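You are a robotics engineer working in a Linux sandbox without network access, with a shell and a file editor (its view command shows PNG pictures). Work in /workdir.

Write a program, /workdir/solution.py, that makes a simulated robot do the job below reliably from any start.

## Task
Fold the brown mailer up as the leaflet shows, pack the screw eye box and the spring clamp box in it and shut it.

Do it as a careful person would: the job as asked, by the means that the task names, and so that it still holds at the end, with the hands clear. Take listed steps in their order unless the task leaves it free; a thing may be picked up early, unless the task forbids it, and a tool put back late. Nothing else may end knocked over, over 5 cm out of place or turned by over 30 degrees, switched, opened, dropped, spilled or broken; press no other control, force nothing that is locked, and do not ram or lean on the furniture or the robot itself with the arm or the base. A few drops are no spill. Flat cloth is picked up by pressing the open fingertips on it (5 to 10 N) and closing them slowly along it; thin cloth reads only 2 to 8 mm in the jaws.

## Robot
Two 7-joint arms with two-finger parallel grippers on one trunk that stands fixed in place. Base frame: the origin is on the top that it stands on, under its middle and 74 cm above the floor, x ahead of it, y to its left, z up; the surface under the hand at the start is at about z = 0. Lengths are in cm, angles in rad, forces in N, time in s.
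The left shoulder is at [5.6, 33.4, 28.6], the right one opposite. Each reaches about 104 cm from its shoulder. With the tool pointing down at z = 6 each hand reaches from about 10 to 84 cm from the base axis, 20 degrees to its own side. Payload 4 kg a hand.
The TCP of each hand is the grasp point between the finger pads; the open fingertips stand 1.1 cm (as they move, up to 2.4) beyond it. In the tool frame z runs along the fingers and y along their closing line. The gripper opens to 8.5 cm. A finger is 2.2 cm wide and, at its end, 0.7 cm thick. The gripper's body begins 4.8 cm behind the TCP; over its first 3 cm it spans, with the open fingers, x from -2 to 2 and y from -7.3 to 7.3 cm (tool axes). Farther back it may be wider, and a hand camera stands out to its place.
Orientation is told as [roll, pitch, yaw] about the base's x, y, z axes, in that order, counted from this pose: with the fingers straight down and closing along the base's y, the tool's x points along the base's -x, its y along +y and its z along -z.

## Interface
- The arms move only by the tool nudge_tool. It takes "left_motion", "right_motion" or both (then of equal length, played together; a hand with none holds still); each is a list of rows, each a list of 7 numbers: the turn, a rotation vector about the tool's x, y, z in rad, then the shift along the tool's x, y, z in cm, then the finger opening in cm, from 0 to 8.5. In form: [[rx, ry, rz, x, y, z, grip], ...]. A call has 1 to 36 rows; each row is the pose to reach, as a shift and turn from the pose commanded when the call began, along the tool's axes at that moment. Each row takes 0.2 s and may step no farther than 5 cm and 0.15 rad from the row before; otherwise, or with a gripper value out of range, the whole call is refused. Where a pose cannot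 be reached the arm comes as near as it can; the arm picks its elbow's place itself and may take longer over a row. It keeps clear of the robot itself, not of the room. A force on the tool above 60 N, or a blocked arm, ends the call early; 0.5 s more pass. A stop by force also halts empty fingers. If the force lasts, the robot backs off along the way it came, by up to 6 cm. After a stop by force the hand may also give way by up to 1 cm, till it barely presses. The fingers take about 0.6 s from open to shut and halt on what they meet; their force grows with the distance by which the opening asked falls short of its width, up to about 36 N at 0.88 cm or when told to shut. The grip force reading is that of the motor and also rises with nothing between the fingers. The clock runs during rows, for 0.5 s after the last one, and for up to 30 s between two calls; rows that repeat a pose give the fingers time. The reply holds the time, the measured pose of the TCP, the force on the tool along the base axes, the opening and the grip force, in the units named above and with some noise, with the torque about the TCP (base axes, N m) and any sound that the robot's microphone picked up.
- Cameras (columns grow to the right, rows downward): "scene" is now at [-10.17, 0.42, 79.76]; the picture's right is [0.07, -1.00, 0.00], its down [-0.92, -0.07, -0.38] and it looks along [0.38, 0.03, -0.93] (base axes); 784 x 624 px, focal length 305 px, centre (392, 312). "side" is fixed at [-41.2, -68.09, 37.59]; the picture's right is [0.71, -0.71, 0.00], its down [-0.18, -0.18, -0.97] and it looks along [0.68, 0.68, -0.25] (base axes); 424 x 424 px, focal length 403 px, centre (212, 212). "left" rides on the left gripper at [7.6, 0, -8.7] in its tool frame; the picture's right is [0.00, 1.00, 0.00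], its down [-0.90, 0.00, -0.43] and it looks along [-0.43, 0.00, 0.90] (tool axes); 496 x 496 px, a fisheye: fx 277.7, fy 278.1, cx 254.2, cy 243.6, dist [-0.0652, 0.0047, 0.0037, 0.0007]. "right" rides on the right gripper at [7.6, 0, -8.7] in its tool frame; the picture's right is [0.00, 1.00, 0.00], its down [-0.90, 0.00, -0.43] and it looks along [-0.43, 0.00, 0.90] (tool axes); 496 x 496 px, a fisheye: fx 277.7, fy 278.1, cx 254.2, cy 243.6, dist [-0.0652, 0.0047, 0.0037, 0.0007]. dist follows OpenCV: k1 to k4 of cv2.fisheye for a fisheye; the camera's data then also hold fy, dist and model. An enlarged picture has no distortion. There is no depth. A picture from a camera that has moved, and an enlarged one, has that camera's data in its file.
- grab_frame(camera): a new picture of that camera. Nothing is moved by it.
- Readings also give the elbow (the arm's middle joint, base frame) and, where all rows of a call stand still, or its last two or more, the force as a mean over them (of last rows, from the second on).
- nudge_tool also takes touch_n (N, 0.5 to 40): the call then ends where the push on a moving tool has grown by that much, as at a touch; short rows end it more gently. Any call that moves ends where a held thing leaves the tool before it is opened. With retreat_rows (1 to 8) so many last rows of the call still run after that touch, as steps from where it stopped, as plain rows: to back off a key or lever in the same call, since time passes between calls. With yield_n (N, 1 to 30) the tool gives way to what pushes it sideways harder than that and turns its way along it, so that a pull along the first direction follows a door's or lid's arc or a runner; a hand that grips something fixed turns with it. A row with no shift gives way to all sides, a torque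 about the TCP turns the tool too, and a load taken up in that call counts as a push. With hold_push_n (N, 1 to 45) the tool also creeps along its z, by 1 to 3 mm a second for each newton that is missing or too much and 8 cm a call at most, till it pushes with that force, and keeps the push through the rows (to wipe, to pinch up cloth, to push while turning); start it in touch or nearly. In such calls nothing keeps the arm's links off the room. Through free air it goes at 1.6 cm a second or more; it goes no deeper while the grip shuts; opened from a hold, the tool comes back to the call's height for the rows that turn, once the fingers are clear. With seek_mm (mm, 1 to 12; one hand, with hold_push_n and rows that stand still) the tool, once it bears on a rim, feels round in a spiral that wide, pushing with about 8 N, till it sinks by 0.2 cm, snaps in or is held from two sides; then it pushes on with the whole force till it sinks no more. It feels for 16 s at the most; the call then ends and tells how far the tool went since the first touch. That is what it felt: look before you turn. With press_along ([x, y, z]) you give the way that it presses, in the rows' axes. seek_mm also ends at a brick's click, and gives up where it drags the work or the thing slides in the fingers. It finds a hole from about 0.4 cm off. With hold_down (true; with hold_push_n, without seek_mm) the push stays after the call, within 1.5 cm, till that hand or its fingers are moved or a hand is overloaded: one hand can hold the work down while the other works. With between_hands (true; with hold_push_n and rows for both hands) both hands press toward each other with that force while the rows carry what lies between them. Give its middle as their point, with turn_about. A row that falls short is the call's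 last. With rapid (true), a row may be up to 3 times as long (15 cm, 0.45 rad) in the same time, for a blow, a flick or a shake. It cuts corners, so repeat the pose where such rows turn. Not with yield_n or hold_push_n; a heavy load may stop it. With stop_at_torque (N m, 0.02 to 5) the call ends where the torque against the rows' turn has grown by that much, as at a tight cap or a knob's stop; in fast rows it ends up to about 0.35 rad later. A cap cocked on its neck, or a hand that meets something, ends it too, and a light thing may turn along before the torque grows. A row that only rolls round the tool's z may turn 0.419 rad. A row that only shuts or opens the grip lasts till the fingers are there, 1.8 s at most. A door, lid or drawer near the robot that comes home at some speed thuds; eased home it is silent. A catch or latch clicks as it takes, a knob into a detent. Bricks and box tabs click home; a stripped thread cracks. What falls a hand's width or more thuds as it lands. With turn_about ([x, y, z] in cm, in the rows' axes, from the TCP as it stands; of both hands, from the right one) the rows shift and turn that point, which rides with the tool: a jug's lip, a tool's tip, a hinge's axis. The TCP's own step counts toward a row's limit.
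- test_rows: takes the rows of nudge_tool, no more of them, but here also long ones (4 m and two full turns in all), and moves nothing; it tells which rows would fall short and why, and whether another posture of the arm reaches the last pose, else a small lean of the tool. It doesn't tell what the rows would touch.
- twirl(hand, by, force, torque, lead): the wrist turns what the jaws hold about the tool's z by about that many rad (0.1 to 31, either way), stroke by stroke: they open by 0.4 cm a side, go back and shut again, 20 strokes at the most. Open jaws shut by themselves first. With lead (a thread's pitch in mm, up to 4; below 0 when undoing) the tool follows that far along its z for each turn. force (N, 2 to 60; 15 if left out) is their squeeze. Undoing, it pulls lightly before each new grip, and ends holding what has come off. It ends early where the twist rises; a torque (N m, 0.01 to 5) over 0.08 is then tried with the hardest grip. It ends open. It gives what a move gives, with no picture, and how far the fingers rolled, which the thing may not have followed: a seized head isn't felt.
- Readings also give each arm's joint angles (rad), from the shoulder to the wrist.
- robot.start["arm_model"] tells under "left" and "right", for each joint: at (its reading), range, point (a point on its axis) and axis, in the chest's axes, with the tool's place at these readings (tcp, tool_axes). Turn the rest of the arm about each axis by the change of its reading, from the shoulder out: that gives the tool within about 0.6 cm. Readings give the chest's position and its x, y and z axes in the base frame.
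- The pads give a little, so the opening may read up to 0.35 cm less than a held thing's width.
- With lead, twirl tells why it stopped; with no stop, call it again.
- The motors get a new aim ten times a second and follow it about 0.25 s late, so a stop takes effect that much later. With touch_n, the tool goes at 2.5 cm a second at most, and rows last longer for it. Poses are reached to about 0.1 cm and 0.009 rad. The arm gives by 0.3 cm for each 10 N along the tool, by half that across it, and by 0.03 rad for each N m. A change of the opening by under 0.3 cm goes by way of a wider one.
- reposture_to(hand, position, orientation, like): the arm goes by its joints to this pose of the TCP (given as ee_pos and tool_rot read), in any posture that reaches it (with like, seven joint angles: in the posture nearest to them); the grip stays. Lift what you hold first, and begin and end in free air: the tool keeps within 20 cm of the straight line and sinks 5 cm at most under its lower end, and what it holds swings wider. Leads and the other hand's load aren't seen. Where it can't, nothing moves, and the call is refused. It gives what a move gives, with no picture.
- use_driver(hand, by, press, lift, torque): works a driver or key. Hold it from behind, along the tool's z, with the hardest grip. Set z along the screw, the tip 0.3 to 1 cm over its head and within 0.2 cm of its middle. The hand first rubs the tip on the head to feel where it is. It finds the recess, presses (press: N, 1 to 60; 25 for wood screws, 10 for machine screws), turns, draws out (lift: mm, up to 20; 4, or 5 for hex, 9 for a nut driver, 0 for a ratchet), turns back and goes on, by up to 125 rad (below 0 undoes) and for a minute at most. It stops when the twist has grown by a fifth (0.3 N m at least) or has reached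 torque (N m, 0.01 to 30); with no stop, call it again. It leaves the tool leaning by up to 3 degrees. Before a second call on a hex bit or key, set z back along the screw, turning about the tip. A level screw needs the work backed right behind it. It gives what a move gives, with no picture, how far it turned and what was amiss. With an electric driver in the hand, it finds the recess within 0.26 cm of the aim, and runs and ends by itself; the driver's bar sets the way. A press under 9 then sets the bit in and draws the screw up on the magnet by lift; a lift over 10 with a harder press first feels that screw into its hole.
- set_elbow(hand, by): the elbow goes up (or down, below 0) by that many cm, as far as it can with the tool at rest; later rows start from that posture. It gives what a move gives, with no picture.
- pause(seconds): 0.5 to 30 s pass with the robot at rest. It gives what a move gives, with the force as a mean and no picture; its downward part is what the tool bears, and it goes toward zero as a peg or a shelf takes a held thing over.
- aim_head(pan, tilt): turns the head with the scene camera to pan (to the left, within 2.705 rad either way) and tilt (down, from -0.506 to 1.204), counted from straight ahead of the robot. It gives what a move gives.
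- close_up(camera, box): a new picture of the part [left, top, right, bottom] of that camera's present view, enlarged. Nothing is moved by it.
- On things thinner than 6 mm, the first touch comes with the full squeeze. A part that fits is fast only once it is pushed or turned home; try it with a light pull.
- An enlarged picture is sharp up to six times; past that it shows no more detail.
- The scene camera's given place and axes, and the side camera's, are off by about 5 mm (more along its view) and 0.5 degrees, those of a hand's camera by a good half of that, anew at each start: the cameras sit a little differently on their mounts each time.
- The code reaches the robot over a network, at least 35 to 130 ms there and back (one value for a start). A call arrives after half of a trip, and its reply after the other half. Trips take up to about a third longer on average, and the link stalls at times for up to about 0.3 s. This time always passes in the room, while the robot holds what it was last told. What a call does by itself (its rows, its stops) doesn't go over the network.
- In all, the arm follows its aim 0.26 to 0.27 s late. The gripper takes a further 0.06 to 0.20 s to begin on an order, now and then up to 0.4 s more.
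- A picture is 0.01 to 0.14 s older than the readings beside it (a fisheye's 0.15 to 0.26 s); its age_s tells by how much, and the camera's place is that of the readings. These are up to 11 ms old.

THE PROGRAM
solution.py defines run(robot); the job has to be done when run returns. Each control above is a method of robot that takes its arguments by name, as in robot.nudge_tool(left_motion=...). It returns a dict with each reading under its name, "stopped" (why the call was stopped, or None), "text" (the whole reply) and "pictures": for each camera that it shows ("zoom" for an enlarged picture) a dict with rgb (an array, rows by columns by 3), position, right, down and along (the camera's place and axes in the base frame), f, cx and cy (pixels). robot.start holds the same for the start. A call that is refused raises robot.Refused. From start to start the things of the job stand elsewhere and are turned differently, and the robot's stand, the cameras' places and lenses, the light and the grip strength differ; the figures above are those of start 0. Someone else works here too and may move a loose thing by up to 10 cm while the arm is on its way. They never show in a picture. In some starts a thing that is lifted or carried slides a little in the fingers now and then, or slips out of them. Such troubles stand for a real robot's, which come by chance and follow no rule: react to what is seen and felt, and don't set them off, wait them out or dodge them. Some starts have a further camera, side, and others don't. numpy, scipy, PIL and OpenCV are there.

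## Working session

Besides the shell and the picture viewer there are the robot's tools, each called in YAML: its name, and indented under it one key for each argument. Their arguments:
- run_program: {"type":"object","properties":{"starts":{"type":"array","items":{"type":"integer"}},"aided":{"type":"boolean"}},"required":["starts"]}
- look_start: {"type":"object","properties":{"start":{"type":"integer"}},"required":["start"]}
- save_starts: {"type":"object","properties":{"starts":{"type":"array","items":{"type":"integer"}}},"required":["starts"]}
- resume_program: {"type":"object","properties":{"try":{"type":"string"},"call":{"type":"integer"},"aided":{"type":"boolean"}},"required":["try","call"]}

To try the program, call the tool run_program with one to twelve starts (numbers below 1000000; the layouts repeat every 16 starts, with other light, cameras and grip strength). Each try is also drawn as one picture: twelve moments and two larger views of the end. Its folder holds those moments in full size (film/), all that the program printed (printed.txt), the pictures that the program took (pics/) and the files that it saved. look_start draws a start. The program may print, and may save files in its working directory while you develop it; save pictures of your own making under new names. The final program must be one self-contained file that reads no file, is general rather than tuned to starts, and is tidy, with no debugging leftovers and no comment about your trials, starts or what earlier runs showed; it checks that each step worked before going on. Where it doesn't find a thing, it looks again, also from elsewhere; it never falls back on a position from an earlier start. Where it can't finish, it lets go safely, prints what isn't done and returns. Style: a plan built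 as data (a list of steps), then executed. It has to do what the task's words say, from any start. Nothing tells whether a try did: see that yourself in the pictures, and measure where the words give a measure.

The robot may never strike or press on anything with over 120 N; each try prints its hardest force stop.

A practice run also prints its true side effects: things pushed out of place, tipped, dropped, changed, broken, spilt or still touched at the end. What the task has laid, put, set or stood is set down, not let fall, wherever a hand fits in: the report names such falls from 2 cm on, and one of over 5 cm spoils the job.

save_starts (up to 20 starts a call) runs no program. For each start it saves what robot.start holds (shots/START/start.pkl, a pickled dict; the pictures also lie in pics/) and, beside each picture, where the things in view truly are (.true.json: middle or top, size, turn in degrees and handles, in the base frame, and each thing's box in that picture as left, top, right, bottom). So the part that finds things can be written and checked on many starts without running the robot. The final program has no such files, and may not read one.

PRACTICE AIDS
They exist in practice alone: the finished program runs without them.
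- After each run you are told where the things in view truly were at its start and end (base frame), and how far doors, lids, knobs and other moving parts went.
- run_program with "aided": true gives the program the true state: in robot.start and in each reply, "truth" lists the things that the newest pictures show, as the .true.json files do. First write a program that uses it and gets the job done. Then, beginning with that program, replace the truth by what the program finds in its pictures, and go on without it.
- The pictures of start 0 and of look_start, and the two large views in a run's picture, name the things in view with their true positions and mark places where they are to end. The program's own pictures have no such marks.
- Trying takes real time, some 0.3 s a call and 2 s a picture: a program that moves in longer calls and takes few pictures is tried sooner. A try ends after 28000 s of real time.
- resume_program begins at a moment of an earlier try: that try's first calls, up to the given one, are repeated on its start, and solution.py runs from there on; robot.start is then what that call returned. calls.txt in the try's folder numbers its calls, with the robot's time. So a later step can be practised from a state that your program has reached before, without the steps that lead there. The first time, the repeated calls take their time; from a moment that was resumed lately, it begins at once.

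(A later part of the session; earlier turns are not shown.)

run_program:
  starts: [500036,500037,500038,500039,500040,500041,500042,500043]

```text
start 500036: the program ran to its end; ended at 867 s after 502 calls; force stops 0; side effects: none; picture: runs/099_start500036/film.png
truly, at the start (base frame, cm): brown mailer middle [10.4, 14.2, 0.2], turned -93.0 degrees; screw eye box middle [21.9, 37.4, 1.0], turned -122.0 degrees; brown mailer inside top [10.8, 14.2, 0.3], turned -93.0 degrees; spring clamp box middle [24.9, -23.0, 0.9], turned -160.0 degrees; leaflet middle [45.1, -1.4, 13.3], turned -100.0 degrees; brown mailer tuck flap middle [34.1, 12.9, 0.2], turned to -0.0 degrees (shut 90.0, open 0.0); brown mailer right lid wing middle [26.0, 3.1, 0.2], turned to 0.0 degrees (shut 90.0, open 0.0); brown mailer lid middle [26.5, 13.3, 0.2], turned to -0.0 degrees (shut 90.0, open 0.0); brown mailer right back ear middle [17.8, 2.4, 0.2], turned to 0.0 degrees (shut 90.0, open 0.0); brown mailer back wall middle [18.5, 13.7, 0.2], turned to -0.0 degrees (shut 90.0, open 0.0); brown mailer left lid wing middle [27.2, 23.5, 0.2], turned to 0.0 degrees (shut 90.0, open 0.0); brown mailer right outer wall middle [9.7, 2.1, 0.2], turned to -0.0 degrees (shut 90.0, open 0.0); brown mailer right wall top middle [9.5, -1.0, 0.2], turned to 0.0 degrees (shut 90.0, open 0.0); brown mailer right inner wall middle [9.4, -4.0, 0.2], turned to 0.0 degrees (shut 90.0, open 0.0); brown mailer left back ear middle [19.0, 25.1, 0.2], turned to 0.0 degrees (shut 90.0, open 0.0)
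truly, at the end (base frame, cm): brown mailer middle [19.4, 4.0, 0.2], turned 92.0 degrees; screw eye box middle [19.1, 0.0, 1.3], turned -179.0 degrees; brown mailer inside top [19.0, 4.0, 0.3], turned 92.0 degrees; spring clamp box middle [18.8, 7.1, 1.2], turned 1.0 degrees; brown mailer left wall top middle [19.8, -5.0, 5.7], turned to 81.7 degrees (shut 90.0, open 0.0); brown mailer left lid wing middle [19.7, -4.2, 3.4], turned to 88.8 degrees (shut 90.0, open 0.0); brown mailer left inner wall middle [19.8, -4.6, 3.1], turned to 97.5 degrees (shut 90.0, open 0.0); brown mailer left outer wall middle [19.8, -5.3, 2.9], turned to 89.5 degrees (shut 90.0, open 0.0); brown mailer left front ear middle [23.0, -4.8, 2.9], turned to 89.4 degrees (shut 90.0, open 0.0); brown mailer left back ear middle [16.8, -5.1, 2.7], turned to 89.5 degrees (shut 90.0, open 0.0); brown mailer lid middle [19.4, 4.0, 5.4], turned to 91.1 degrees (shut 90.0, open 0.0); brown mailer right wall top middle [19.1, 13.1, 5.7], turned to 83.7 degrees (shut 90.0, open 0.0); brown mailer right front ear middle [22.3, 13.2, 2.9], turned to 89.4 degrees (shut 90.0, open 0.0); brown mailer back wall middle [14.1, 3.8, 2.9], turned to 91.4 degrees (shut 90.0, open 0.0); brown mailer front wall middle [25.0, 4.2, 2.9], turned to 87.2 degrees (shut 90.0, open 0.0); brown mailer tuck flap middle [24.6, 4.2, 2.8], turned to 88.3 degrees (shut 90.0, open 0.0)
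truly, parts that move: brown mailer tuck flap turns from 90 (shut) to 0 (open) degrees: -0 at the start, -0.9 to 110.5 on the way, 88.3 at the end; brown mailer right lid wing turns from 90 (shut) to 0 (open) degrees: 0 at the start, 0 to 91.8 on the way, 88.8 at the end; brown mailer lid turns from 90 (shut) to 0 (open) degrees: -0 at the start, -4.5 to 91.2 on the way, 91.1 at the end; brown mailer right back ear turns from 90 (shut) to 0 (open) degrees: 0 at the start, -73.7 to 155 on the way, 89.5 at the end; brown mailer back wall turns from 90 (shut) to 0 (open) degrees: -0 at the start, -0 to 161.1 on the way, 91.4 at the end; brown mailer left lid wing turns from 90 (shut) to 0 (open) degrees: 0 at the start, -0.2 to 89.4 on the way, 88.8 at the end; brown mailer right outer wall turns from 90 (shut) to 0 (open) degrees: -0 at the start, -0 to 90.5 on the way, 89.5 at the end; brown mailer right wall top turns from 90 (shut) to 0 (open) degrees: 0 at the start, -0.3 to 89.8 on the way, 83.7 at the end
The mailer is packed and shut.

start 500037: the program ran to its end; ended at 723 s after 415 calls; force stops 0; side effects: none; picture: runs/099_start500037/film.png
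truly, at the start (base frame, cm): brown mailer middle [29.5, 42.6, 0.2], turned 101.0 degrees; screw eye box middle [56.9, 56.9, 1.0], turned 150.0 degrees; brown mailer inside top [29.1, 42.6, 0.3], turned 101.0 degrees; spring clamp box middle [20.2, 17.1, 0.9], turned 122.0 degrees; leaflet middle [58.9, 12.9, 13.3], turned -136.0 degrees; brown mailer right front ear middle [35.1, 55.3, 0.2], turned to -0.0 degrees (shut 90.0, open 0.0); brown mailer front wall middle [37.5, 44.2, 0.2], turned to 0.0 degrees (shut 90.0, open 0.0); brown mailer left front ear middle [39.6, 33.1, 0.2], turned to -0.0 degrees (shut 90.0, open 0.0); brown mailer right outer wall middle [27.1, 54.5, 0.2], turned to -0.0 degrees (shut 90.0, open 0.0); brown mailer left inner wall middle [33.0, 24.8, 0.2], turned to 0.0 degrees (shut 90.0, open 0.0); brown mailer right wall top middle [26.5, 57.5, 0.2], turned to 0.0 degrees (shut 90.0, open 0.0); brown mailer right inner wall middle [25.9, 60.5, 0.2], turned to 0.0 degrees (shut 90.0, open 0.0); brown mailer left wall top middle [32.4, 27.7, 0.2], turned to 0.0 degrees (shut 90.0, open 0.0); brown mailer left outer wall middle [31.8, 30.8, 0.2], turned to -0.0 degrees (shut 90.0, open 0.0); brown mailer right back ear middle [19.4, 52.2, 0.2], turned to 0.0 degrees (shut 90.0, open 0.0); brown mailer left back ear middle [23.8, 29.9, 0.2], turned to 0.0 degrees (shut 90.0, open 0.0)
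truly, at the end (base frame, cm): brown mailer middle [30.8, 30.7, 0.2], turned 87.0 degrees; screw eye box middle [30.1, 27.5, 1.3], turned 176.0 degrees; brown mailer inside top [30.4, 30.7, 0.3], turned 87.0 degrees; spring clamp box middle [30.8, 33.8, 1.2], turned -4.0 degrees; brown mailer left wall top middle [30.3, 21.7, 5.7], turned to 81.1 degrees (shut 90.0, open 0.0); brown mailer left front ear middle [33.4, 21.5, 2.9], turned to 89.5 degrees (shut 90.0, open 0.0); brown mailer right wall top middle [31.3, 39.7, 5.7], turned to 82.0 degrees (shut 90.0, open 0.0); brown mailer left lid wing middle [30.3, 22.5, 3.4], turned to 88.8 degrees (shut 90.0, open 0.0); brown mailer left outer wall middle [30.2, 21.3, 2.9], turned to 89.5 degrees (shut 90.0, open 0.0); brown mailer left inner wall middle [30.3, 22.0, 3.1], turned to 98.1 degrees (shut 90.0, open 0.0); brown mailer left back ear middle [27.3, 21.9, 2.7], turned to 89.5 degrees (shut 90.0, open 0.0); brown mailer lid middle [30.8, 30.7, 5.4], turned to 91.1 degrees (shut 90.0, open 0.0); brown mailer right front ear middle [34.5, 39.5, 2.9], turned to 89.5 degrees (shut 90.0, open 0.0); brown mailer right lid wing middle [31.3, 38.9, 3.4], turned to 88.8 degrees (shut 90.0, open 0.0); brown mailer right outer wall middle [31.4, 40.0, 2.9], turned to 89.5 degrees (shut 90.0, open 0.0); brown mailer right inner wall middle [31.3, 39.3, 3.0], turned to 97.2 degrees (shut 90.0, open 0.0)
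truly, parts that move: brown mailer right front ear turns from 90 (shut) to 0 (open) degrees: -0 at the start, -29 to 159.1 on the way, 89.5 at the end; brown mailer front wall turns from 90 (shut) to 0 (open) degrees: 0 at the start, 0 to 149.4 on the way, 87.9 at the end; brown mailer left front ear turns from 90 (shut) to 0 (open) degrees: -0 at the start, -29 to 160.5 on the way, 89.5 at the end; brown mailer right outer wall turns from 90 (shut) to 0 (open) degrees: -0 at the start, -0 to 90.4 on the way, 89.5 at the end; brown mailer left inner wall turns from 90 (shut) to 0 (open) degrees: 0 at the start, 0 to 107.7 on the way, 98.1 at the end; brown mailer right wall top turns from 90 (shut) to 0 (open) degrees: 0 at the start, 0 to 85.4 on the way, 82 at the end; brown mailer right inner wall turns from 90 (shut) to 0 (open) degrees: 0 at the start, 0 to 101.4 on the way, 97.2 at the end; brown mailer left wall top turns from 90 (shut) to 0 (open) degrees: 0 at the start, -0.3 to 90.9 on the way, 81.1 at the end
The mailer is packed and shut.

start 500038: the program ran to its end; ended at 678 s after 408 calls; force stops 0; side effects: none; picture: runs/099_start500038/film.png
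truly, at the start (base frame, cm): brown mailer middle [18.6, -8.3, 0.2], turned 125.0 degrees; screw eye box middle [22.0, -36.3, 1.0], turned 154.0 degrees; brown mailer inside top [18.3, -8.5, 0.3], turned 125.0 degrees; spring clamp box middle [15.4, 28.3, 0.9], turned -100.0 degrees; brown mailer front wall middle [25.3, -3.6, 0.2], turned to 0.0 degrees (shut 90.0, open 0.0); brown mailer left front ear middle [31.7, -13.0, 0.2], turned to -0.0 degrees (shut 90.0, open 0.0); brown mailer right front ear middle [18.6, 5.6, 0.2], turned to -0.0 degrees (shut 90.0, open 0.0); brown mailer left inner wall middle [29.1, -23.2, 0.2], turned to 0.0 degrees (shut 90.0, open 0.0); brown mailer left outer wall middle [25.6, -18.2, 0.2], turned to -0.0 degrees (shut 90.0, open 0.0); brown mailer left wall top middle [27.4, -20.7, 0.2], turned to 0.0 degrees (shut 90.0, open 0.0); brown mailer right outer wall middle [11.6, 1.6, 0.2], turned to -0.0 degrees (shut 90.0, open 0.0); brown mailer right wall top middle [9.9, 4.1, 0.2], turned to 0.0 degrees (shut 90.0, open 0.0)
truly, at the end (base frame, cm): brown mailer middle [24.5, -4.4, 0.2], turned 79.0 degrees; screw eye box middle [23.5, -7.5, 1.3], turned -13.0 degrees; brown mailer inside top [24.1, -4.3, 0.3], turned 79.0 degrees; spring clamp box middle [24.6, -1.1, 1.2], turned 169.0 degrees; brown mailer right wall top middle [26.2, 4.5, 5.7], turned to 83.0 degrees (shut 90.0, open 0.0); brown mailer left wall top middle [22.8, -13.2, 5.7], turned to 81.9 degrees (shut 90.0, open 0.0); brown mailer right lid wing middle [26.0, 3.7, 3.4], turned to 88.8 degrees (shut 90.0, open 0.0); brown mailer right outer wall middle [26.2, 4.8, 2.9], turned to 89.5 degrees (shut 90.0, open 0.0); brown mailer right back ear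 middle [23.2, 5.0, 2.7], turned to 89.5 degrees (shut 90.0, open 0.0); brown mailer right inner wall middle [26.1, 4.1, 3.0], turned to 96.2 degrees (shut 90.0, open 0.0); brown mailer right front ear middle [29.2, 3.9, 2.8], turned to 89.5 degrees (shut 90.0, open 0.0); brown mailer left front ear middle [25.8, -13.8, 2.8], turned to 89.5 degrees (shut 90.0, open 0.0); brown mailer lid middle [24.4, -4.4, 5.4], turned to 91.1 degrees (shut 90.0, open 0.0); brown mailer left lid wing middle [22.9, -12.5, 3.4], turned to 88.8 degrees (shut 90.0, open 0.0); brown mailer left inner wall middle [22.9, -12.9, 3.0], turned to 97.3 degrees (shut 90.0, open 0.0); brown mailer left outer wall middle [22.7, -13.5, 2.9], turned to 89.5 degrees (shut 90.0, open 0.0)
truly, parts that move: brown mailer front wall turns from 90 (shut) to 0 (open) degrees: 0 at the start, 0 to 150.5 on the way, 88.7 at the end; brown mailer left front ear turns from 90 (shut) to 0 (open) degrees: -0 at the start, -33 to 159.8 on the way, 89.5 at the end; brown mailer right front ear turns from 90 (shut) to 0 (open) degrees: -0 at the start, -33 to 161.1 on the way, 89.5 at the end; brown mailer left inner wall turns from 90 (shut) to 0 (open) degrees: 0 at the start, 0 to 101 on the way, 97.3 at the end; brown mailer left outer wall turns from 90 (shut) to 0 (open) degrees: -0 at the start, -0 to 90.4 on the way, 89.5 at the end; brown mailer left wall top turns from 90 (shut) to 0 (open) degrees: 0 at the start, 0 to 90.7 on the way, 81.9 at the end; brown mailer right outer wall turns from 90 (shut) to 0 (open) degrees: -0 at the start, -0 to 90.4 on the way, 89.5 at the end; brown mailer right wall top turns from 90 (shut) to 0 (open) degrees: 0 at the start, -0.2 to 92.3 on the way, 83 at the end
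A setback: the screw eye box has moved.
The mailer is packed and shut.

start 500039: the program ran to its end; ended at 573 s after 336 calls; force stops 0; side effects: none; picture: runs/099_start500039/film.png
truly, at the start (base frame, cm): brown mailer middle [26.3, -26.3, 0.2], turned 122.0 degrees; screw eye box middle [22.0, -56.4, 1.0], turned -105.0 degrees; brown mailer inside top [25.9, -26.5, 0.3], turned 122.0 degrees; spring clamp box middle [8.3, 10.7, 0.9], turned -157.0 degrees; brown mailer front wall middle [33.2, -22.0, 0.2], turned to 0.0 degrees (shut 90.0, open 0.0); brown mailer right front ear middle [27.1, -12.4, 0.2], turned to -0.0 degrees (shut 90.0, open 0.0); brown mailer left front ear middle [39.1, -31.7, 0.2], turned to -0.0 degrees (shut 90.0, open 0.0)
truly, at the end (base frame, cm): brown mailer middle [30.1, 7.7, 0.2], turned 95.0 degrees; screw eye box middle [30.0, 4.0, 1.3], turned 4.0 degrees; brown mailer inside top [29.7, 7.6, 0.3], turned 95.0 degrees; spring clamp box middle [29.3, 10.7, 1.2], turned -176.0 degrees; brown mailer left wall top middle [30.9, -1.3, 5.7], turned to 82.6 degrees (shut 90.0, open 0.0); brown mailer left lid wing middle [30.8, -0.5, 3.4], turned to 88.8 degrees (shut 90.0, open 0.0); brown mailer left inner wall middle [30.9, -0.9, 3.0], turned to 96.6 degrees (shut 90.0, open 0.0); brown mailer left outer wall middle [30.9, -1.6, 2.9], turned to 89.5 degrees (shut 90.0, open 0.0); brown mailer left back ear middle [27.9, -1.6, 2.7], turned to 89.5 degrees (shut 90.0, open 0.0); brown mailer lid middle [30.1, 7.7, 5.4], turned to 91.1 degrees (shut 90.0, open 0.0); brown mailer left front ear middle [34.0, -1.0, 2.8], turned to 89.5 degrees (shut 90.0, open 0.0); brown mailer right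 wall top middle [29.3, 16.7, 5.7], turned to 82.1 degrees (shut 90.0, open 0.0); brown mailer back wall middle [24.8, 7.2, 2.9], turned to 91.4 degrees (shut 90.0, open 0.0); brown mailer front wall middle [35.5, 8.2, 2.9], turned to 89.0 degrees (shut 90.0, open 0.0); brown mailer tuck flap middle [35.2, 8.1, 2.8], turned to 88.4 degrees (shut 90.0, open 0.0); brown mailer right front ear middle [32.4, 16.9, 2.8], turned to 89.5 degrees (shut 90.0, open 0.0)
truly, parts that move: brown mailer front wall turns from 90 (shut) to 0 (open) degrees: 0 at the start, 0 to 150.1 on the way, 89 at the end; brown mailer right front ear turns from 90 (shut) to 0 (open) degrees: -0 at the start, -31.7 to 161.9 on the way, 89.5 at the end; brown mailer left front ear turns from 90 (shut) to 0 (open) degrees: -0 at the start, -31.7 to 160.8 on the way, 89.5 at the end; brown mailer left inner wall turns from 90 (shut) to 0 (open) degrees: 0 at the start, 0 to 107.1 on the way, 96.6 at the end; brown mailer left wall top turns from 90 (shut) to 0 (open) degrees: 0 at the start, 0 to 92.4 on the way, 82.6 at the end; brown mailer left back ear turns from 90 (shut) to 0 (open) degrees: 0 at the start, -64.7 to 152.9 on the way, 89.5 at the end; brown mailer left outer wall turns from 90 (shut) to 0 (open) degrees: -0 at the start, -0 to 90.5 on the way, 89.5 at the end; brown mailer left lid wing turns from 90 (shut) to 0 (open) degrees: 0 at the start, 0 to 91.4 on the way, 88.8 at the end
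The mailer is packed and shut.

start 500040: the program ran to its end; ended at 659 s after 376 calls; force stops 0; side effects: none; picture: runs/099_start500040/film.png
truly, at the start (base frame, cm): brown mailer middle [16.8, -8.2, 0.2], turned -142.0 degrees; screw eye box middle [19.5, -45.4, 1.0], turned 116.0 degrees; brown mailer inside top [17.1, -8.5, 0.3], turned -142.0 degrees; spring clamp box middle [14.5, 21.2, 0.9], turned 42.0 degrees; brown mailer left back ear middle [30.7, -7.5, 0.2], turned to 0.0 degrees (shut 90.0, open 0.0); brown mailer left inner wall middle [31.2, 3.0, 0.2], turned to 0.0 degrees (shut 90.0, open 0.0); brown mailer left wall top middle [28.8, 1.2, 0.2], turned to 0.0 degrees (shut 90.0, open 0.0); brown mailer left lid wing middle [34.9, -14.7, 0.2], turned to 0.0 degrees (shut 90.0, open 0.0); brown mailer left outer wall middle [26.4, -0.7, 0.2], turned to -0.0 degrees (shut 90.0, open 0.0); brown mailer back wall middle [21.9, -14.6, 0.2], turned to -0.0 degrees (shut 90.0, open 0.0); brown mailer left front ear middle [20.9, 5.1, 0.2], turned to -0.0 degrees (shut 90.0, open 0.0); brown mailer lid middle [26.8, -20.9, 0.2], turned to -0.0 degrees (shut 90.0, open 0.0); brown mailer tuck flap middle [31.5, -26.9, 0.2], turned to -0.0 degrees (shut 90.0, open 0.0); brown mailer front wall middle [11.8, -1.8, 0.2], turned to 0.0 degrees (shut 90.0, open 0.0); brown mailer right lid wing middle [18.8, -27.2, 0.2], turned to 0.0 degrees (shut 90.0, open 0.0)
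truly, at the end (base frame, cm): brown mailer middle [24.5, -4.1, 0.2], turned 82.0 degrees; screw eye box middle [23.5, -8.0, 1.3], turned 167.0 degrees; brown mailer inside top [24.1, -4.1, 0.3], turned 82.0 degrees; spring clamp box middle [24.3, -1.4, 1.2], turned 172.0 degrees; brown mailer right wall top middle [25.7, 4.8, 5.7], turned to 86.0 degrees (shut 90.0, open 0.0); brown mailer right lid wing middle [25.6, 4.0, 3.4], turned to 88.8 degrees (shut 90.0, open 0.0); brown mailer left wall top middle [23.3, -13.1, 5.7], turned to 82.2 degrees (shut 90.0, open 0.0); brown mailer right outer wall middle [25.7, 5.1, 2.9], turned to 89.5 degrees (shut 90.0, open 0.0); brown mailer right back ear middle [22.7, 5.2, 2.7], turned to 89.5 degrees (shut 90.0, open 0.0); brown mailer right inner wall middle [25.6, 4.4, 3.0], turned to 93.2 degrees (shut 90.0, open 0.0); brown mailer right front ear middle [28.7, 4.4, 2.8], turned to 89.5 degrees (shut 90.0, open 0.0); brown mailer left front ear middle [26.3, -13.5, 2.8], turned to 89.5 degrees (shut 90.0, open 0.0); brown mailer lid middle [24.5, -4.1, 5.4], turned to 91.1 degrees (shut 90.0, open 0.0); brown mailer left lid wing middle [23.3, -12.3, 3.4], turned to 88.8 degrees (shut 90.0, open 0.0); brown mailer left inner wall middle [23.3, -12.7, 3.0], turned to 97.0 degrees (shut 90.0, open 0.0); brown mailer left outer wall middle [23.2, -13.4, 2.9], turned to 89.5 degrees (shut 90.0, open 0.0)
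truly, parts that move: brown mailer left back ear turns from 90 (shut) to 0 (open) degrees: 0 at the start, -68.1 to 155.5 on the way, 89.5 at the end; brown mailer left inner wall turns from 90 (shut) to 0 (open) degrees: 0 at the start, 0 to 104.2 on the way, 97 at the end; brown mailer left wall top turns from 90 (shut) to 0 (open) degrees: 0 at the start, 0 to 87.4 on the way, 82.2 at the end; brown mailer left lid wing turns from 90 (shut) to 0 (open) degrees: 0 at the start, -0.1 to 90.6 on the way, 88.8 at the end; brown mailer left outer wall turns from 90 (shut) to 0 (open) degrees: -0 at the start, -0 to 90.4 on the way, 89.5 at the end; brown mailer back wall turns from 90 (shut) to 0 (open) degrees: -0 at the start, -0 to 159.4 on the way, 91.4 at the end; brown mailer left front ear turns from 90 (shut) to 0 (open) degrees: -0 at the start, -30 to 162.5 on the way, 89.5 at the end; brown mailer lid turns from 90 (shut) to 0 (open) degrees: -0 at the start, -3.2 to 91.2 on the way, 91.1 at the end
The mailer is packed and shut.

start 500041: the program ran to its end; ended at 754 s after 433 calls; force stops 0; side effects: none; picture: runs/099_start500041/film.png
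truly, at the start (base frame, cm): brown mailer middle [16.8, -9.3, 0.2], turned 104.0 degrees; screw eye box middle [25.4, -35.2, 1.0], turned 150.0 degrees; brown mailer inside top [16.4, -9.4, 0.3], turned 104.0 degrees; spring clamp box middle [13.0, 23.8, 0.9], turned 67.0 degrees
truly, at the end (base frame, cm): brown mailer middle [24.6, -5.6, 0.2], turned 80.0 degrees; screw eye box middle [23.7, -9.3, 1.3], turned 165.0 degrees; brown mailer inside top [24.2, -5.5, 0.3], turned 80.0 degrees; spring clamp box middle [24.6, -2.7, 1.2], turned 168.0 degrees; brown mailer right wall top middle [26.2, 3.3, 5.7], turned to 81.6 degrees (shut 90.0, open 0.0); brown mailer left wall top middle [23.1, -14.5, 5.7], turned to 81.7 degrees (shut 90.0, open 0.0); brown mailer right lid wing middle [26.0, 2.6, 3.4], turned to 88.8 degrees (shut 90.0, open 0.0); brown mailer right back ear middle [23.2, 3.8, 2.7], turned to 89.5 degrees (shut 90.0, open 0.0); brown mailer right outer wall middle [26.2, 3.7, 2.9], turned to 89.5 degrees (shut 90.0, open 0.0); brown mailer right inner wall middle [26.1, 3.0, 3.1], turned to 97.6 degrees (shut 90.0, open 0.0); brown mailer left front ear middle [26.1, -15.0, 2.8], turned to 89.5 degrees (shut 90.0, open 0.0); brown mailer right front ear middle [29.2, 2.8, 2.8], turned to 89.5 degrees (shut 90.0, open 0.0); brown mailer left lid wing middle [23.2, -13.7, 3.4], turned to 88.8 degrees (shut 90.0, open 0.0); brown mailer left inner wall middle [23.1, -14.1, 3.1], turned to 97.5 degrees (shut 90.0, open 0.0); brown mailer left outer wall middle [23.0, -14.8, 2.9], turned to 89.5 degrees (shut 90.0, open 0.0); brown mailer lid middle [24.6, -5.6, 5.4], turned to 91.1 degrees (shut 90.0, open 0.0)
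truly, parts that move: brown mailer left inner wall turns from 90 (shut) to 0 (open) degrees: 0 at the start, 0 to 101.4 on the way, 97.5 at the end; brown mailer left wall top turns from 90 (shut) to 0 (open) degrees: 0 at the start, 0 to 92.6 on the way, 81.7 at the end; brown mailer left front ear turns from 90 (shut) to 0 (open) degrees: -0 at the start, -30.5 to 158.1 on the way, 89.5 at the end; brown mailer left outer wall turns from 90 (shut) to 0 (open) degrees: -0 at the start, -0 to 90.4 on the way, 89.5 at the end; brown mailer left back ear turns from 90 (shut) to 0 (open) degrees: 0 at the start, -66.1 to 156.7 on the way, 89.5 at the end; brown mailer left lid wing turns from 90 (shut) to 0 (open) degrees: 0 at the start, -0.2 to 89.7 on the way, 88.8 at the end; brown mailer front wall turns from 90 (shut) to 0 (open) degrees: 0 at the start, 0 to 149.8 on the way, 88.5 at the end; brown mailer back wall turns from 90 (shut) to 0 (open) degrees: -0 at the start, -0 to 158.8 on the way, 91.4 at the end
The mailer is packed and shut.

start 500042: the program ran to its end; ended at 767 s after 443 calls; force stops 0; side effects: none; picture: runs/099_start500042/film.png
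truly, at the start (base frame, cm): brown mailer middle [33.5, 41.2, 0.2], turned 99.0 degrees; screw eye box middle [55.4, 52.7, 1.0], turned -155.0 degrees; brown mailer inside top [33.1, 41.1, 0.3], turned 99.0 degrees; spring clamp box middle [20.1, 15.7, 0.9], turned -155.0 degrees; leaflet middle [52.5, 10.1, 13.3], turned -143.0 degrees; brown mailer right front ear middle [39.6, 53.7, 0.2], turned to -0.0 degrees (shut 90.0, open 0.0); brown mailer front wall middle [41.5, 42.5, 0.2], turned to 0.0 degrees (shut 90.0, open 0.0); brown mailer right outer wall middle [31.5, 53.1, 0.2], turned to -0.0 degrees (shut 90.0, open 0.0); brown mailer right wall top middle [31.0, 56.2, 0.2], turned to 0.0 degrees (shut 90.0, open 0.0); brown mailer right inner wall middle [30.5, 59.2, 0.2], turned to 0.0 degrees (shut 90.0, open 0.0); brown mailer left inner wall middle [36.5, 23.2, 0.2], turned to 0.0 degrees (shut 90.0, open 0.0); brown mailer left front ear middle [43.3, 31.3, 0.2], turned to -0.0 degrees (shut 90.0, open 0.0); brown mailer right back ear middle [23.8, 51.1, 0.2], turned to 0.0 degrees (shut 90.0, open 0.0); brown mailer left wall top middle [36.0, 26.2, 0.2], turned to 0.0 degrees (shut 90.0, open 0.0); brown mailer back wall middle [25.5, 39.9, 0.2], turned to -0.0 degrees (shut 90.0, open 0.0); brown mailer left outer wall middle [35.5, 29.3, 0.2], turned to -0.0 degrees (shut 90.0, open 0.0)
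truly, at the end (base frame, cm): brown mailer middle [32.9, 29.0, 0.2], turned 81.0 degrees; screw eye box middle [32.0, 26.0, 1.3], turned -10.0 degrees; brown mailer inside top [32.5, 29.1, 0.3], turned 81.0 degrees; spring clamp box middle [33.4, 32.1, 1.2], turned 171.0 degrees; brown mailer left wall top middle [31.5, 20.1, 5.7], turned to 81.5 degrees (shut 90.0, open 0.0); brown mailer left lid wing middle [31.6, 20.9, 3.4], turned to 88.8 degrees (shut 90.0, open 0.0); brown mailer left front ear middle [34.6, 19.7, 2.9], turned to 89.5 degrees (shut 90.0, open 0.0); brown mailer left inner wall middle [31.6, 20.5, 3.1], turned to 97.7 degrees (shut 90.0, open 0.0); brown mailer left outer wall middle [31.5, 19.8, 2.9], turned to 89.5 degrees (shut 90.0, open 0.0); brown mailer right wall top middle [34.3, 38.0, 5.7], turned to 83.2 degrees (shut 90.0, open 0.0); brown mailer left back ear middle [28.6, 20.6, 2.7], turned to 89.5 degrees (shut 90.0, open 0.0); brown mailer lid middle [32.9, 29.1, 5.4], turned to 91.1 degrees (shut 90.0, open 0.0); leaflet middle [52.5, 10.1, 13.3], turned -143.0 degrees; brown mailer right front ear middle [37.4, 37.5, 2.9], turned to 89.5 degrees (shut 90.0, open 0.0); brown mailer right lid wing middle [34.1, 37.2, 3.4], turned to 88.8 degrees (shut 90.0, open 0.0); brown mailer right outer wall middle [34.3, 38.3, 2.9], turned to 89.5 degrees (shut 90.0, open 0.0)
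truly, parts that move: brown mailer right front ear turns from 90 (shut) to 0 (open) degrees: -0 at the start, -31.6 to 154.4 on the way, 89.5 at the end; brown mailer front wall turns from 90 (shut) to 0 (open) degrees: 0 at the start, 0 to 150.1 on the way, 87.9 at the end; brown mailer right outer wall turns from 90 (shut) to 0 (open) degrees: -0 at the start, -0 to 90.4 on the way, 89.5 at the end; brown mailer right wall top turns from 90 (shut) to 0 (open) degrees: 0 at the start, 0 to 91.8 on the way, 83.2 at the end; brown mailer right inner wall turns from 90 (shut) to 0 (open) degrees: 0 at the start, 0 to 102.1 on the way, 96 at the end; brown mailer left inner wall turns from 90 (shut) to 0 (open) degrees: 0 at the start, 0 to 110.4 on the way, 97.7 at the end; brown mailer left front ear turns from 90 (shut) to 0 (open) degrees: -0 at the start, -31.6 to 159.9 on the way, 89.5 at the end; brown mailer right back ear turns from 90 (shut) to 0 (open) degrees: 0 at the start, -68 to 157.3 on the way, 89.5 at the end
The mailer is packed and shut.

start 500043: the program ran to its end; ended at 698 s after 400 calls; force stops 0; side effects: none; picture: runs/099_start500043/film.png
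truly, at the start (base frame, cm): brown mailer middle [20.4, 2.3, 0.2], turned 159.0 degrees; screw eye box middle [22.1, -36.5, 1.0], turned 140.0 degrees; brown mailer inside top [20.3, 2.0, 0.3], turned 159.0 degrees; spring clamp box middle [16.8, 24.1, 0.9], turned 125.0 degrees; brown mailer left front ear middle [33.9, 5.8, 0.2], turned to -0.0 degrees (shut 90.0, open 0.0); brown mailer left inner wall middle [37.5, -4.1, 0.2], turned to -0.0 degrees (shut 90.0, open 0.0); brown mailer left wall top middle [34.6, -3.0, 0.2], turned to -0.0 degrees (shut 90.0, open 0.0); brown mailer front wall middle [23.3, 9.9, 0.2], turned to 0.0 degrees (shut 90.0, open 0.0); brown mailer left back ear middle [28.2, -9.2, 0.2], turned to 0.0 degrees (shut 90.0, open 0.0); brown mailer left lid wing middle [24.2, -16.4, 0.2], turned to 0.0 degrees (shut 90.0, open 0.0); brown mailer left outer wall middle [31.7, -1.9, 0.2], turned to -0.0 degrees (shut 90.0, open 0.0); brown mailer right front ear middle [12.6, 13.9, 0.2], turned to -0.0 degrees (shut 90.0, open 0.0); brown mailer lid middle [14.7, -12.8, 0.2], turned to -0.0 degrees (shut 90.0, open 0.0); brown mailer back wall middle [17.5, -5.3, 0.2], turned to -0.0 degrees (shut 90.0, open 0.0); brown mailer tuck flap middle [12.0, -19.9, 0.2], turned to -0.0 degrees (shut 90.0, open 0.0); brown mailer right outer wall middle [9.1, 6.6, 0.2], turned to -0.0 degrees (shut 90.0, open 0.0)
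truly, at the end (base frame, cm): brown mailer middle [25.8, -3.6, 0.2], turned 85.0 degrees; screw eye box middle [25.3, -6.6, 1.3], turned 170.0 degrees; brown mailer inside top [25.4, -3.6, 0.3], turned 85.0 degrees; spring clamp box middle [25.9, -0.5, 1.2], turned 174.0 degrees; brown mailer right wall top middle [26.6, 5.4, 5.7], turned to 82.5 degrees (shut 90.0, open 0.0); brown mailer left wall top middle [25.1, -12.6, 5.7], turned to 81.4 degrees (shut 90.0, open 0.0); brown mailer left front ear middle [28.2, -12.9, 2.9], turned to 89.5 degrees (shut 90.0, open 0.0); brown mailer right lid wing middle [26.5, 4.6, 3.4], turned to 88.8 degrees (shut 90.0, open 0.0); brown mailer left lid wing middle [25.1, -11.8, 3.4], turned to 88.8 degrees (shut 90.0, open 0.0); brown mailer right outer wall middle [26.7, 5.7, 2.9], turned to 89.5 degrees (shut 90.0, open 0.0); brown mailer right inner wall middle [26.6, 5.0, 3.0], turned to 96.7 degrees (shut 90.0, open 0.0); brown mailer right back ear middle [23.7, 5.6, 2.7], turned to 89.5 degrees (shut 90.0, open 0.0); brown mailer left outer wall middle [25.0, -12.9, 2.9], turned to 89.5 degrees (shut 90.0, open 0.0); brown mailer left inner wall middle [25.1, -12.2, 3.1], turned to 97.8 degrees (shut 90.0, open 0.0); brown mailer right front ear middle [29.8, 5.1, 2.9], turned to 89.4 degrees (shut 90.0, open 0.0); brown mailer left back ear middle [22.1, -12.3, 2.7], turned to 89.5 degrees (shut 90.0, open 0.0)
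truly, parts that move: brown mailer left front ear turns from 90 (shut) to 0 (open) degrees: -0 at the start, -34.7 to 159.6 on the way, 89.5 at the end; brown mailer left inner wall turns from 90 (shut) to 0 (open) degrees: -0 at the start, -0.1 to 108.2 on the way, 97.8 at the end; brown mailer left wall top turns from 90 (shut) to 0 (open) degrees: -0 at the start, -0.1 to 93.9 on the way, 81.4 at the end; brown mailer front wall turns from 90 (shut) to 0 (open) degrees: 0 at the start, 0 to 151.1 on the way, 87.3 at the end; brown mailer left back ear turns from 90 (shut) to 0 (open) degrees: 0 at the start, -66.6 to 158.4 on the way, 89.5 at the end; brown mailer left lid wing turns from 90 (shut) to 0 (open) degrees: 0 at the start, 0 to 90.1 on the way, 88.8 at the end; brown mailer left outer wall turns from 90 (shut) to 0 (open) degrees: -0 at the start, -0 to 90.4 on the way, 89.5 at the end; brown mailer right front ear turns from 90 (shut) to 0 (open) degrees: -0 at the start, -34.7 to 157.1 on the way, 89.4 at the end
A setback: the mailer is not between the fingers.
The mailer is packed and shut.
```

View /workdir/runs/098_start500031/film.png

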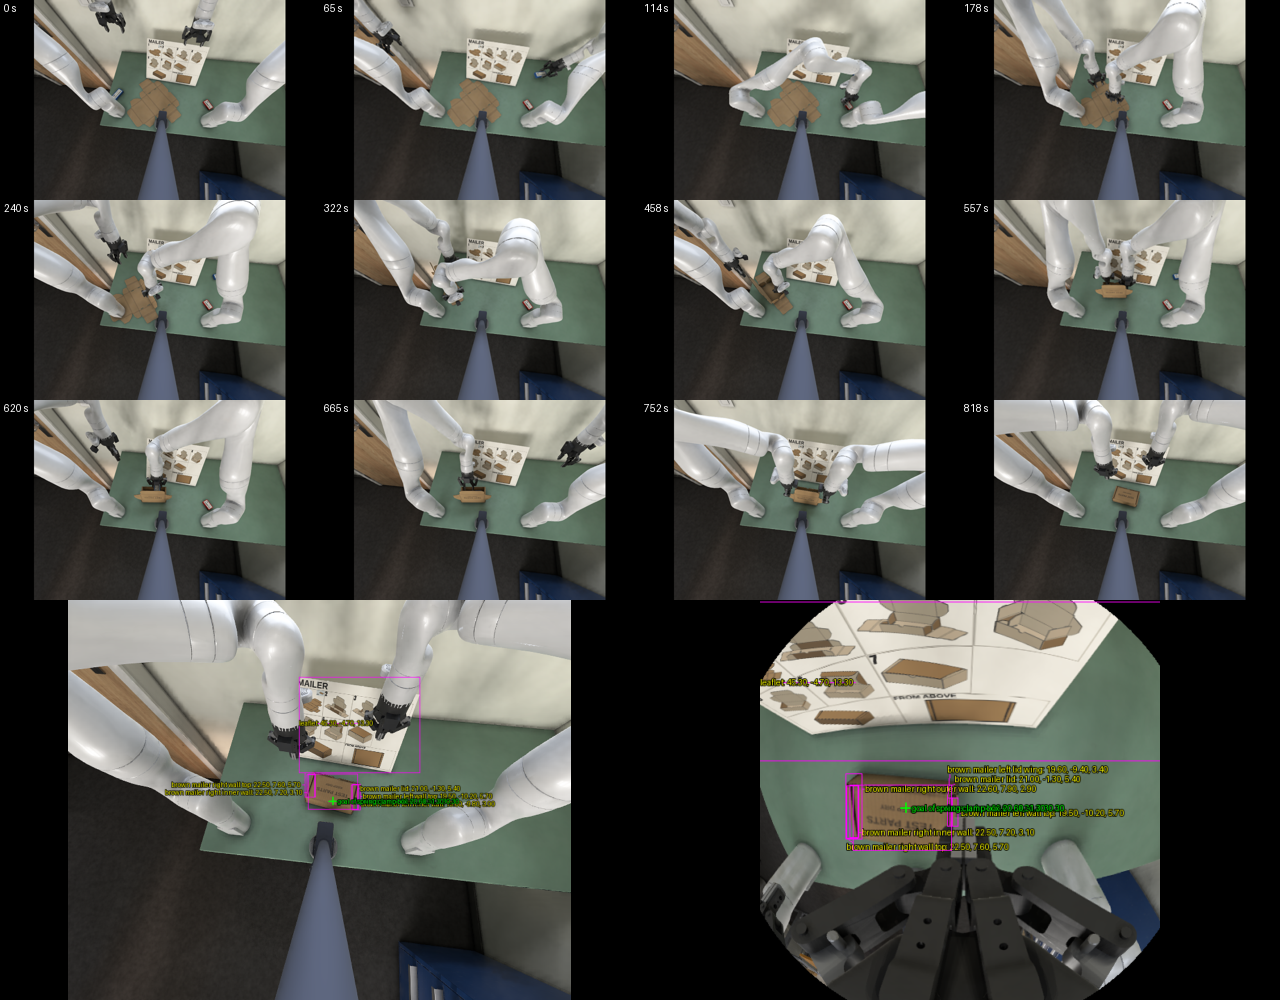

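View /workdir/runs/099_start500043/film.png

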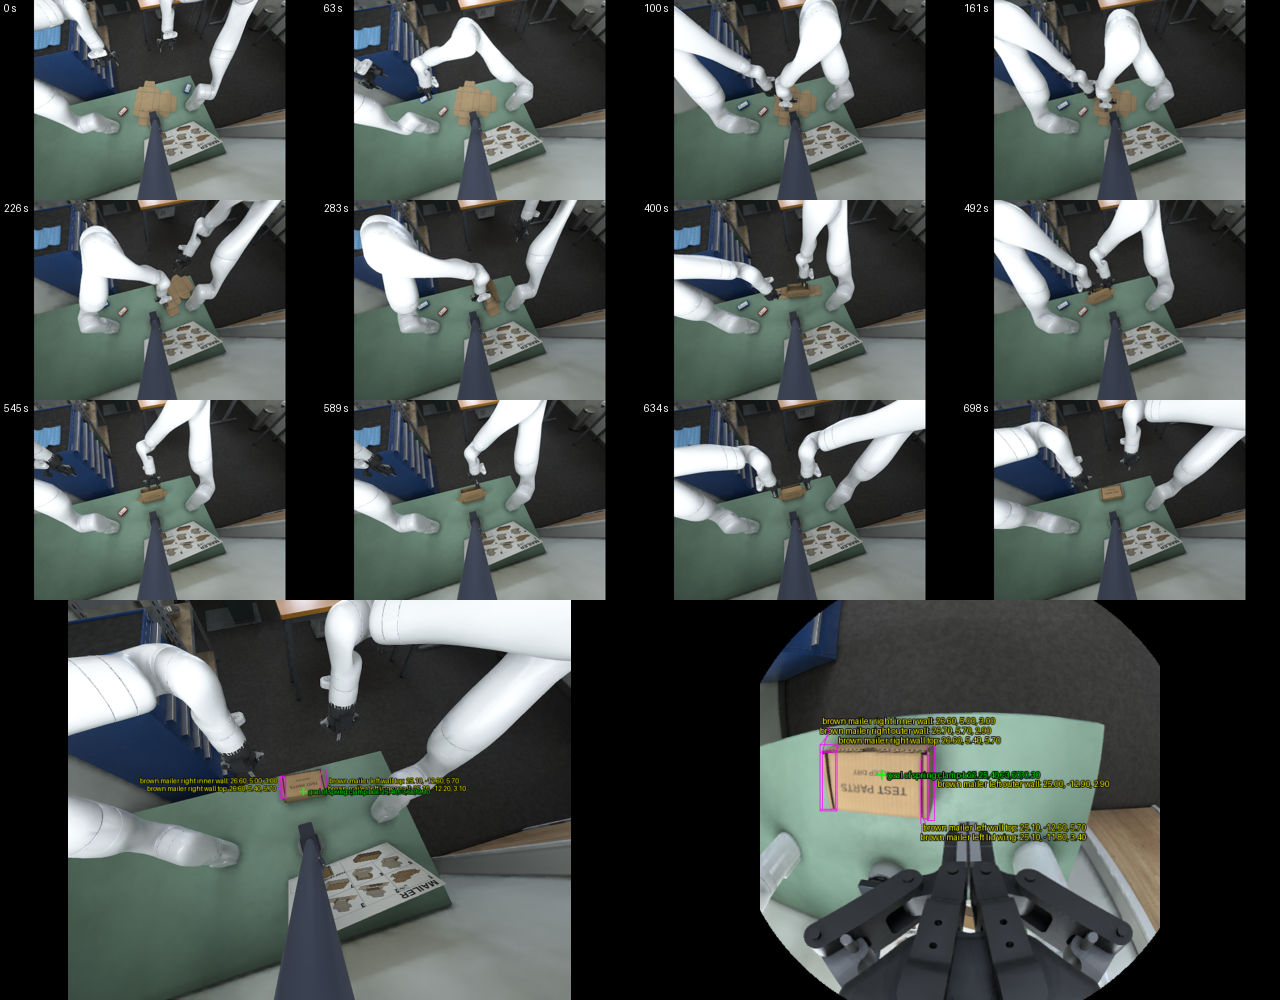

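```bash
cd /workdir && md5sum solution.py runs/098_start500028/solution.py runs/099_start500043/solution.py; cat runs/09[89]*/printed.txt | sort | uniq -c
```

```text
74b48bae5fca87206494d301de457209  solution.py
74b48bae5fca87206494d301de457209  runs/098_start500028/solution.py
74b48bae5fca87206494d301de457209  runs/099_start500043/solution.py
      1 A setback: an arm's way is blocked.
      1 A setback: the mailer is not between the fingers.
      1 A setback: the screw eye box has moved.
      1 A setback: the screw eye box is not between the fingers.
     16 The mailer is packed and shut.
```

```bash
cd /workdir && md5sum solution.py && python3 -m py_compile solution.py && echo compiled && wc -l solution.py && grep -nE "open\(|truth|np\.load|pickle|imread|imwrite" solution.py | head; ls -t | head -20
```

```text
74b48bae5fca87206494d301de457209  solution.py
compiled
1893 solution.py
__pycache__
runs
old
solution.py
mkstate.py
y6.py
shots
y7.py
y5.py
y4.py
dry2.py
y3.py
dr2
dry.py
y2.py
y1.py
off.py
mk
dev.py
```

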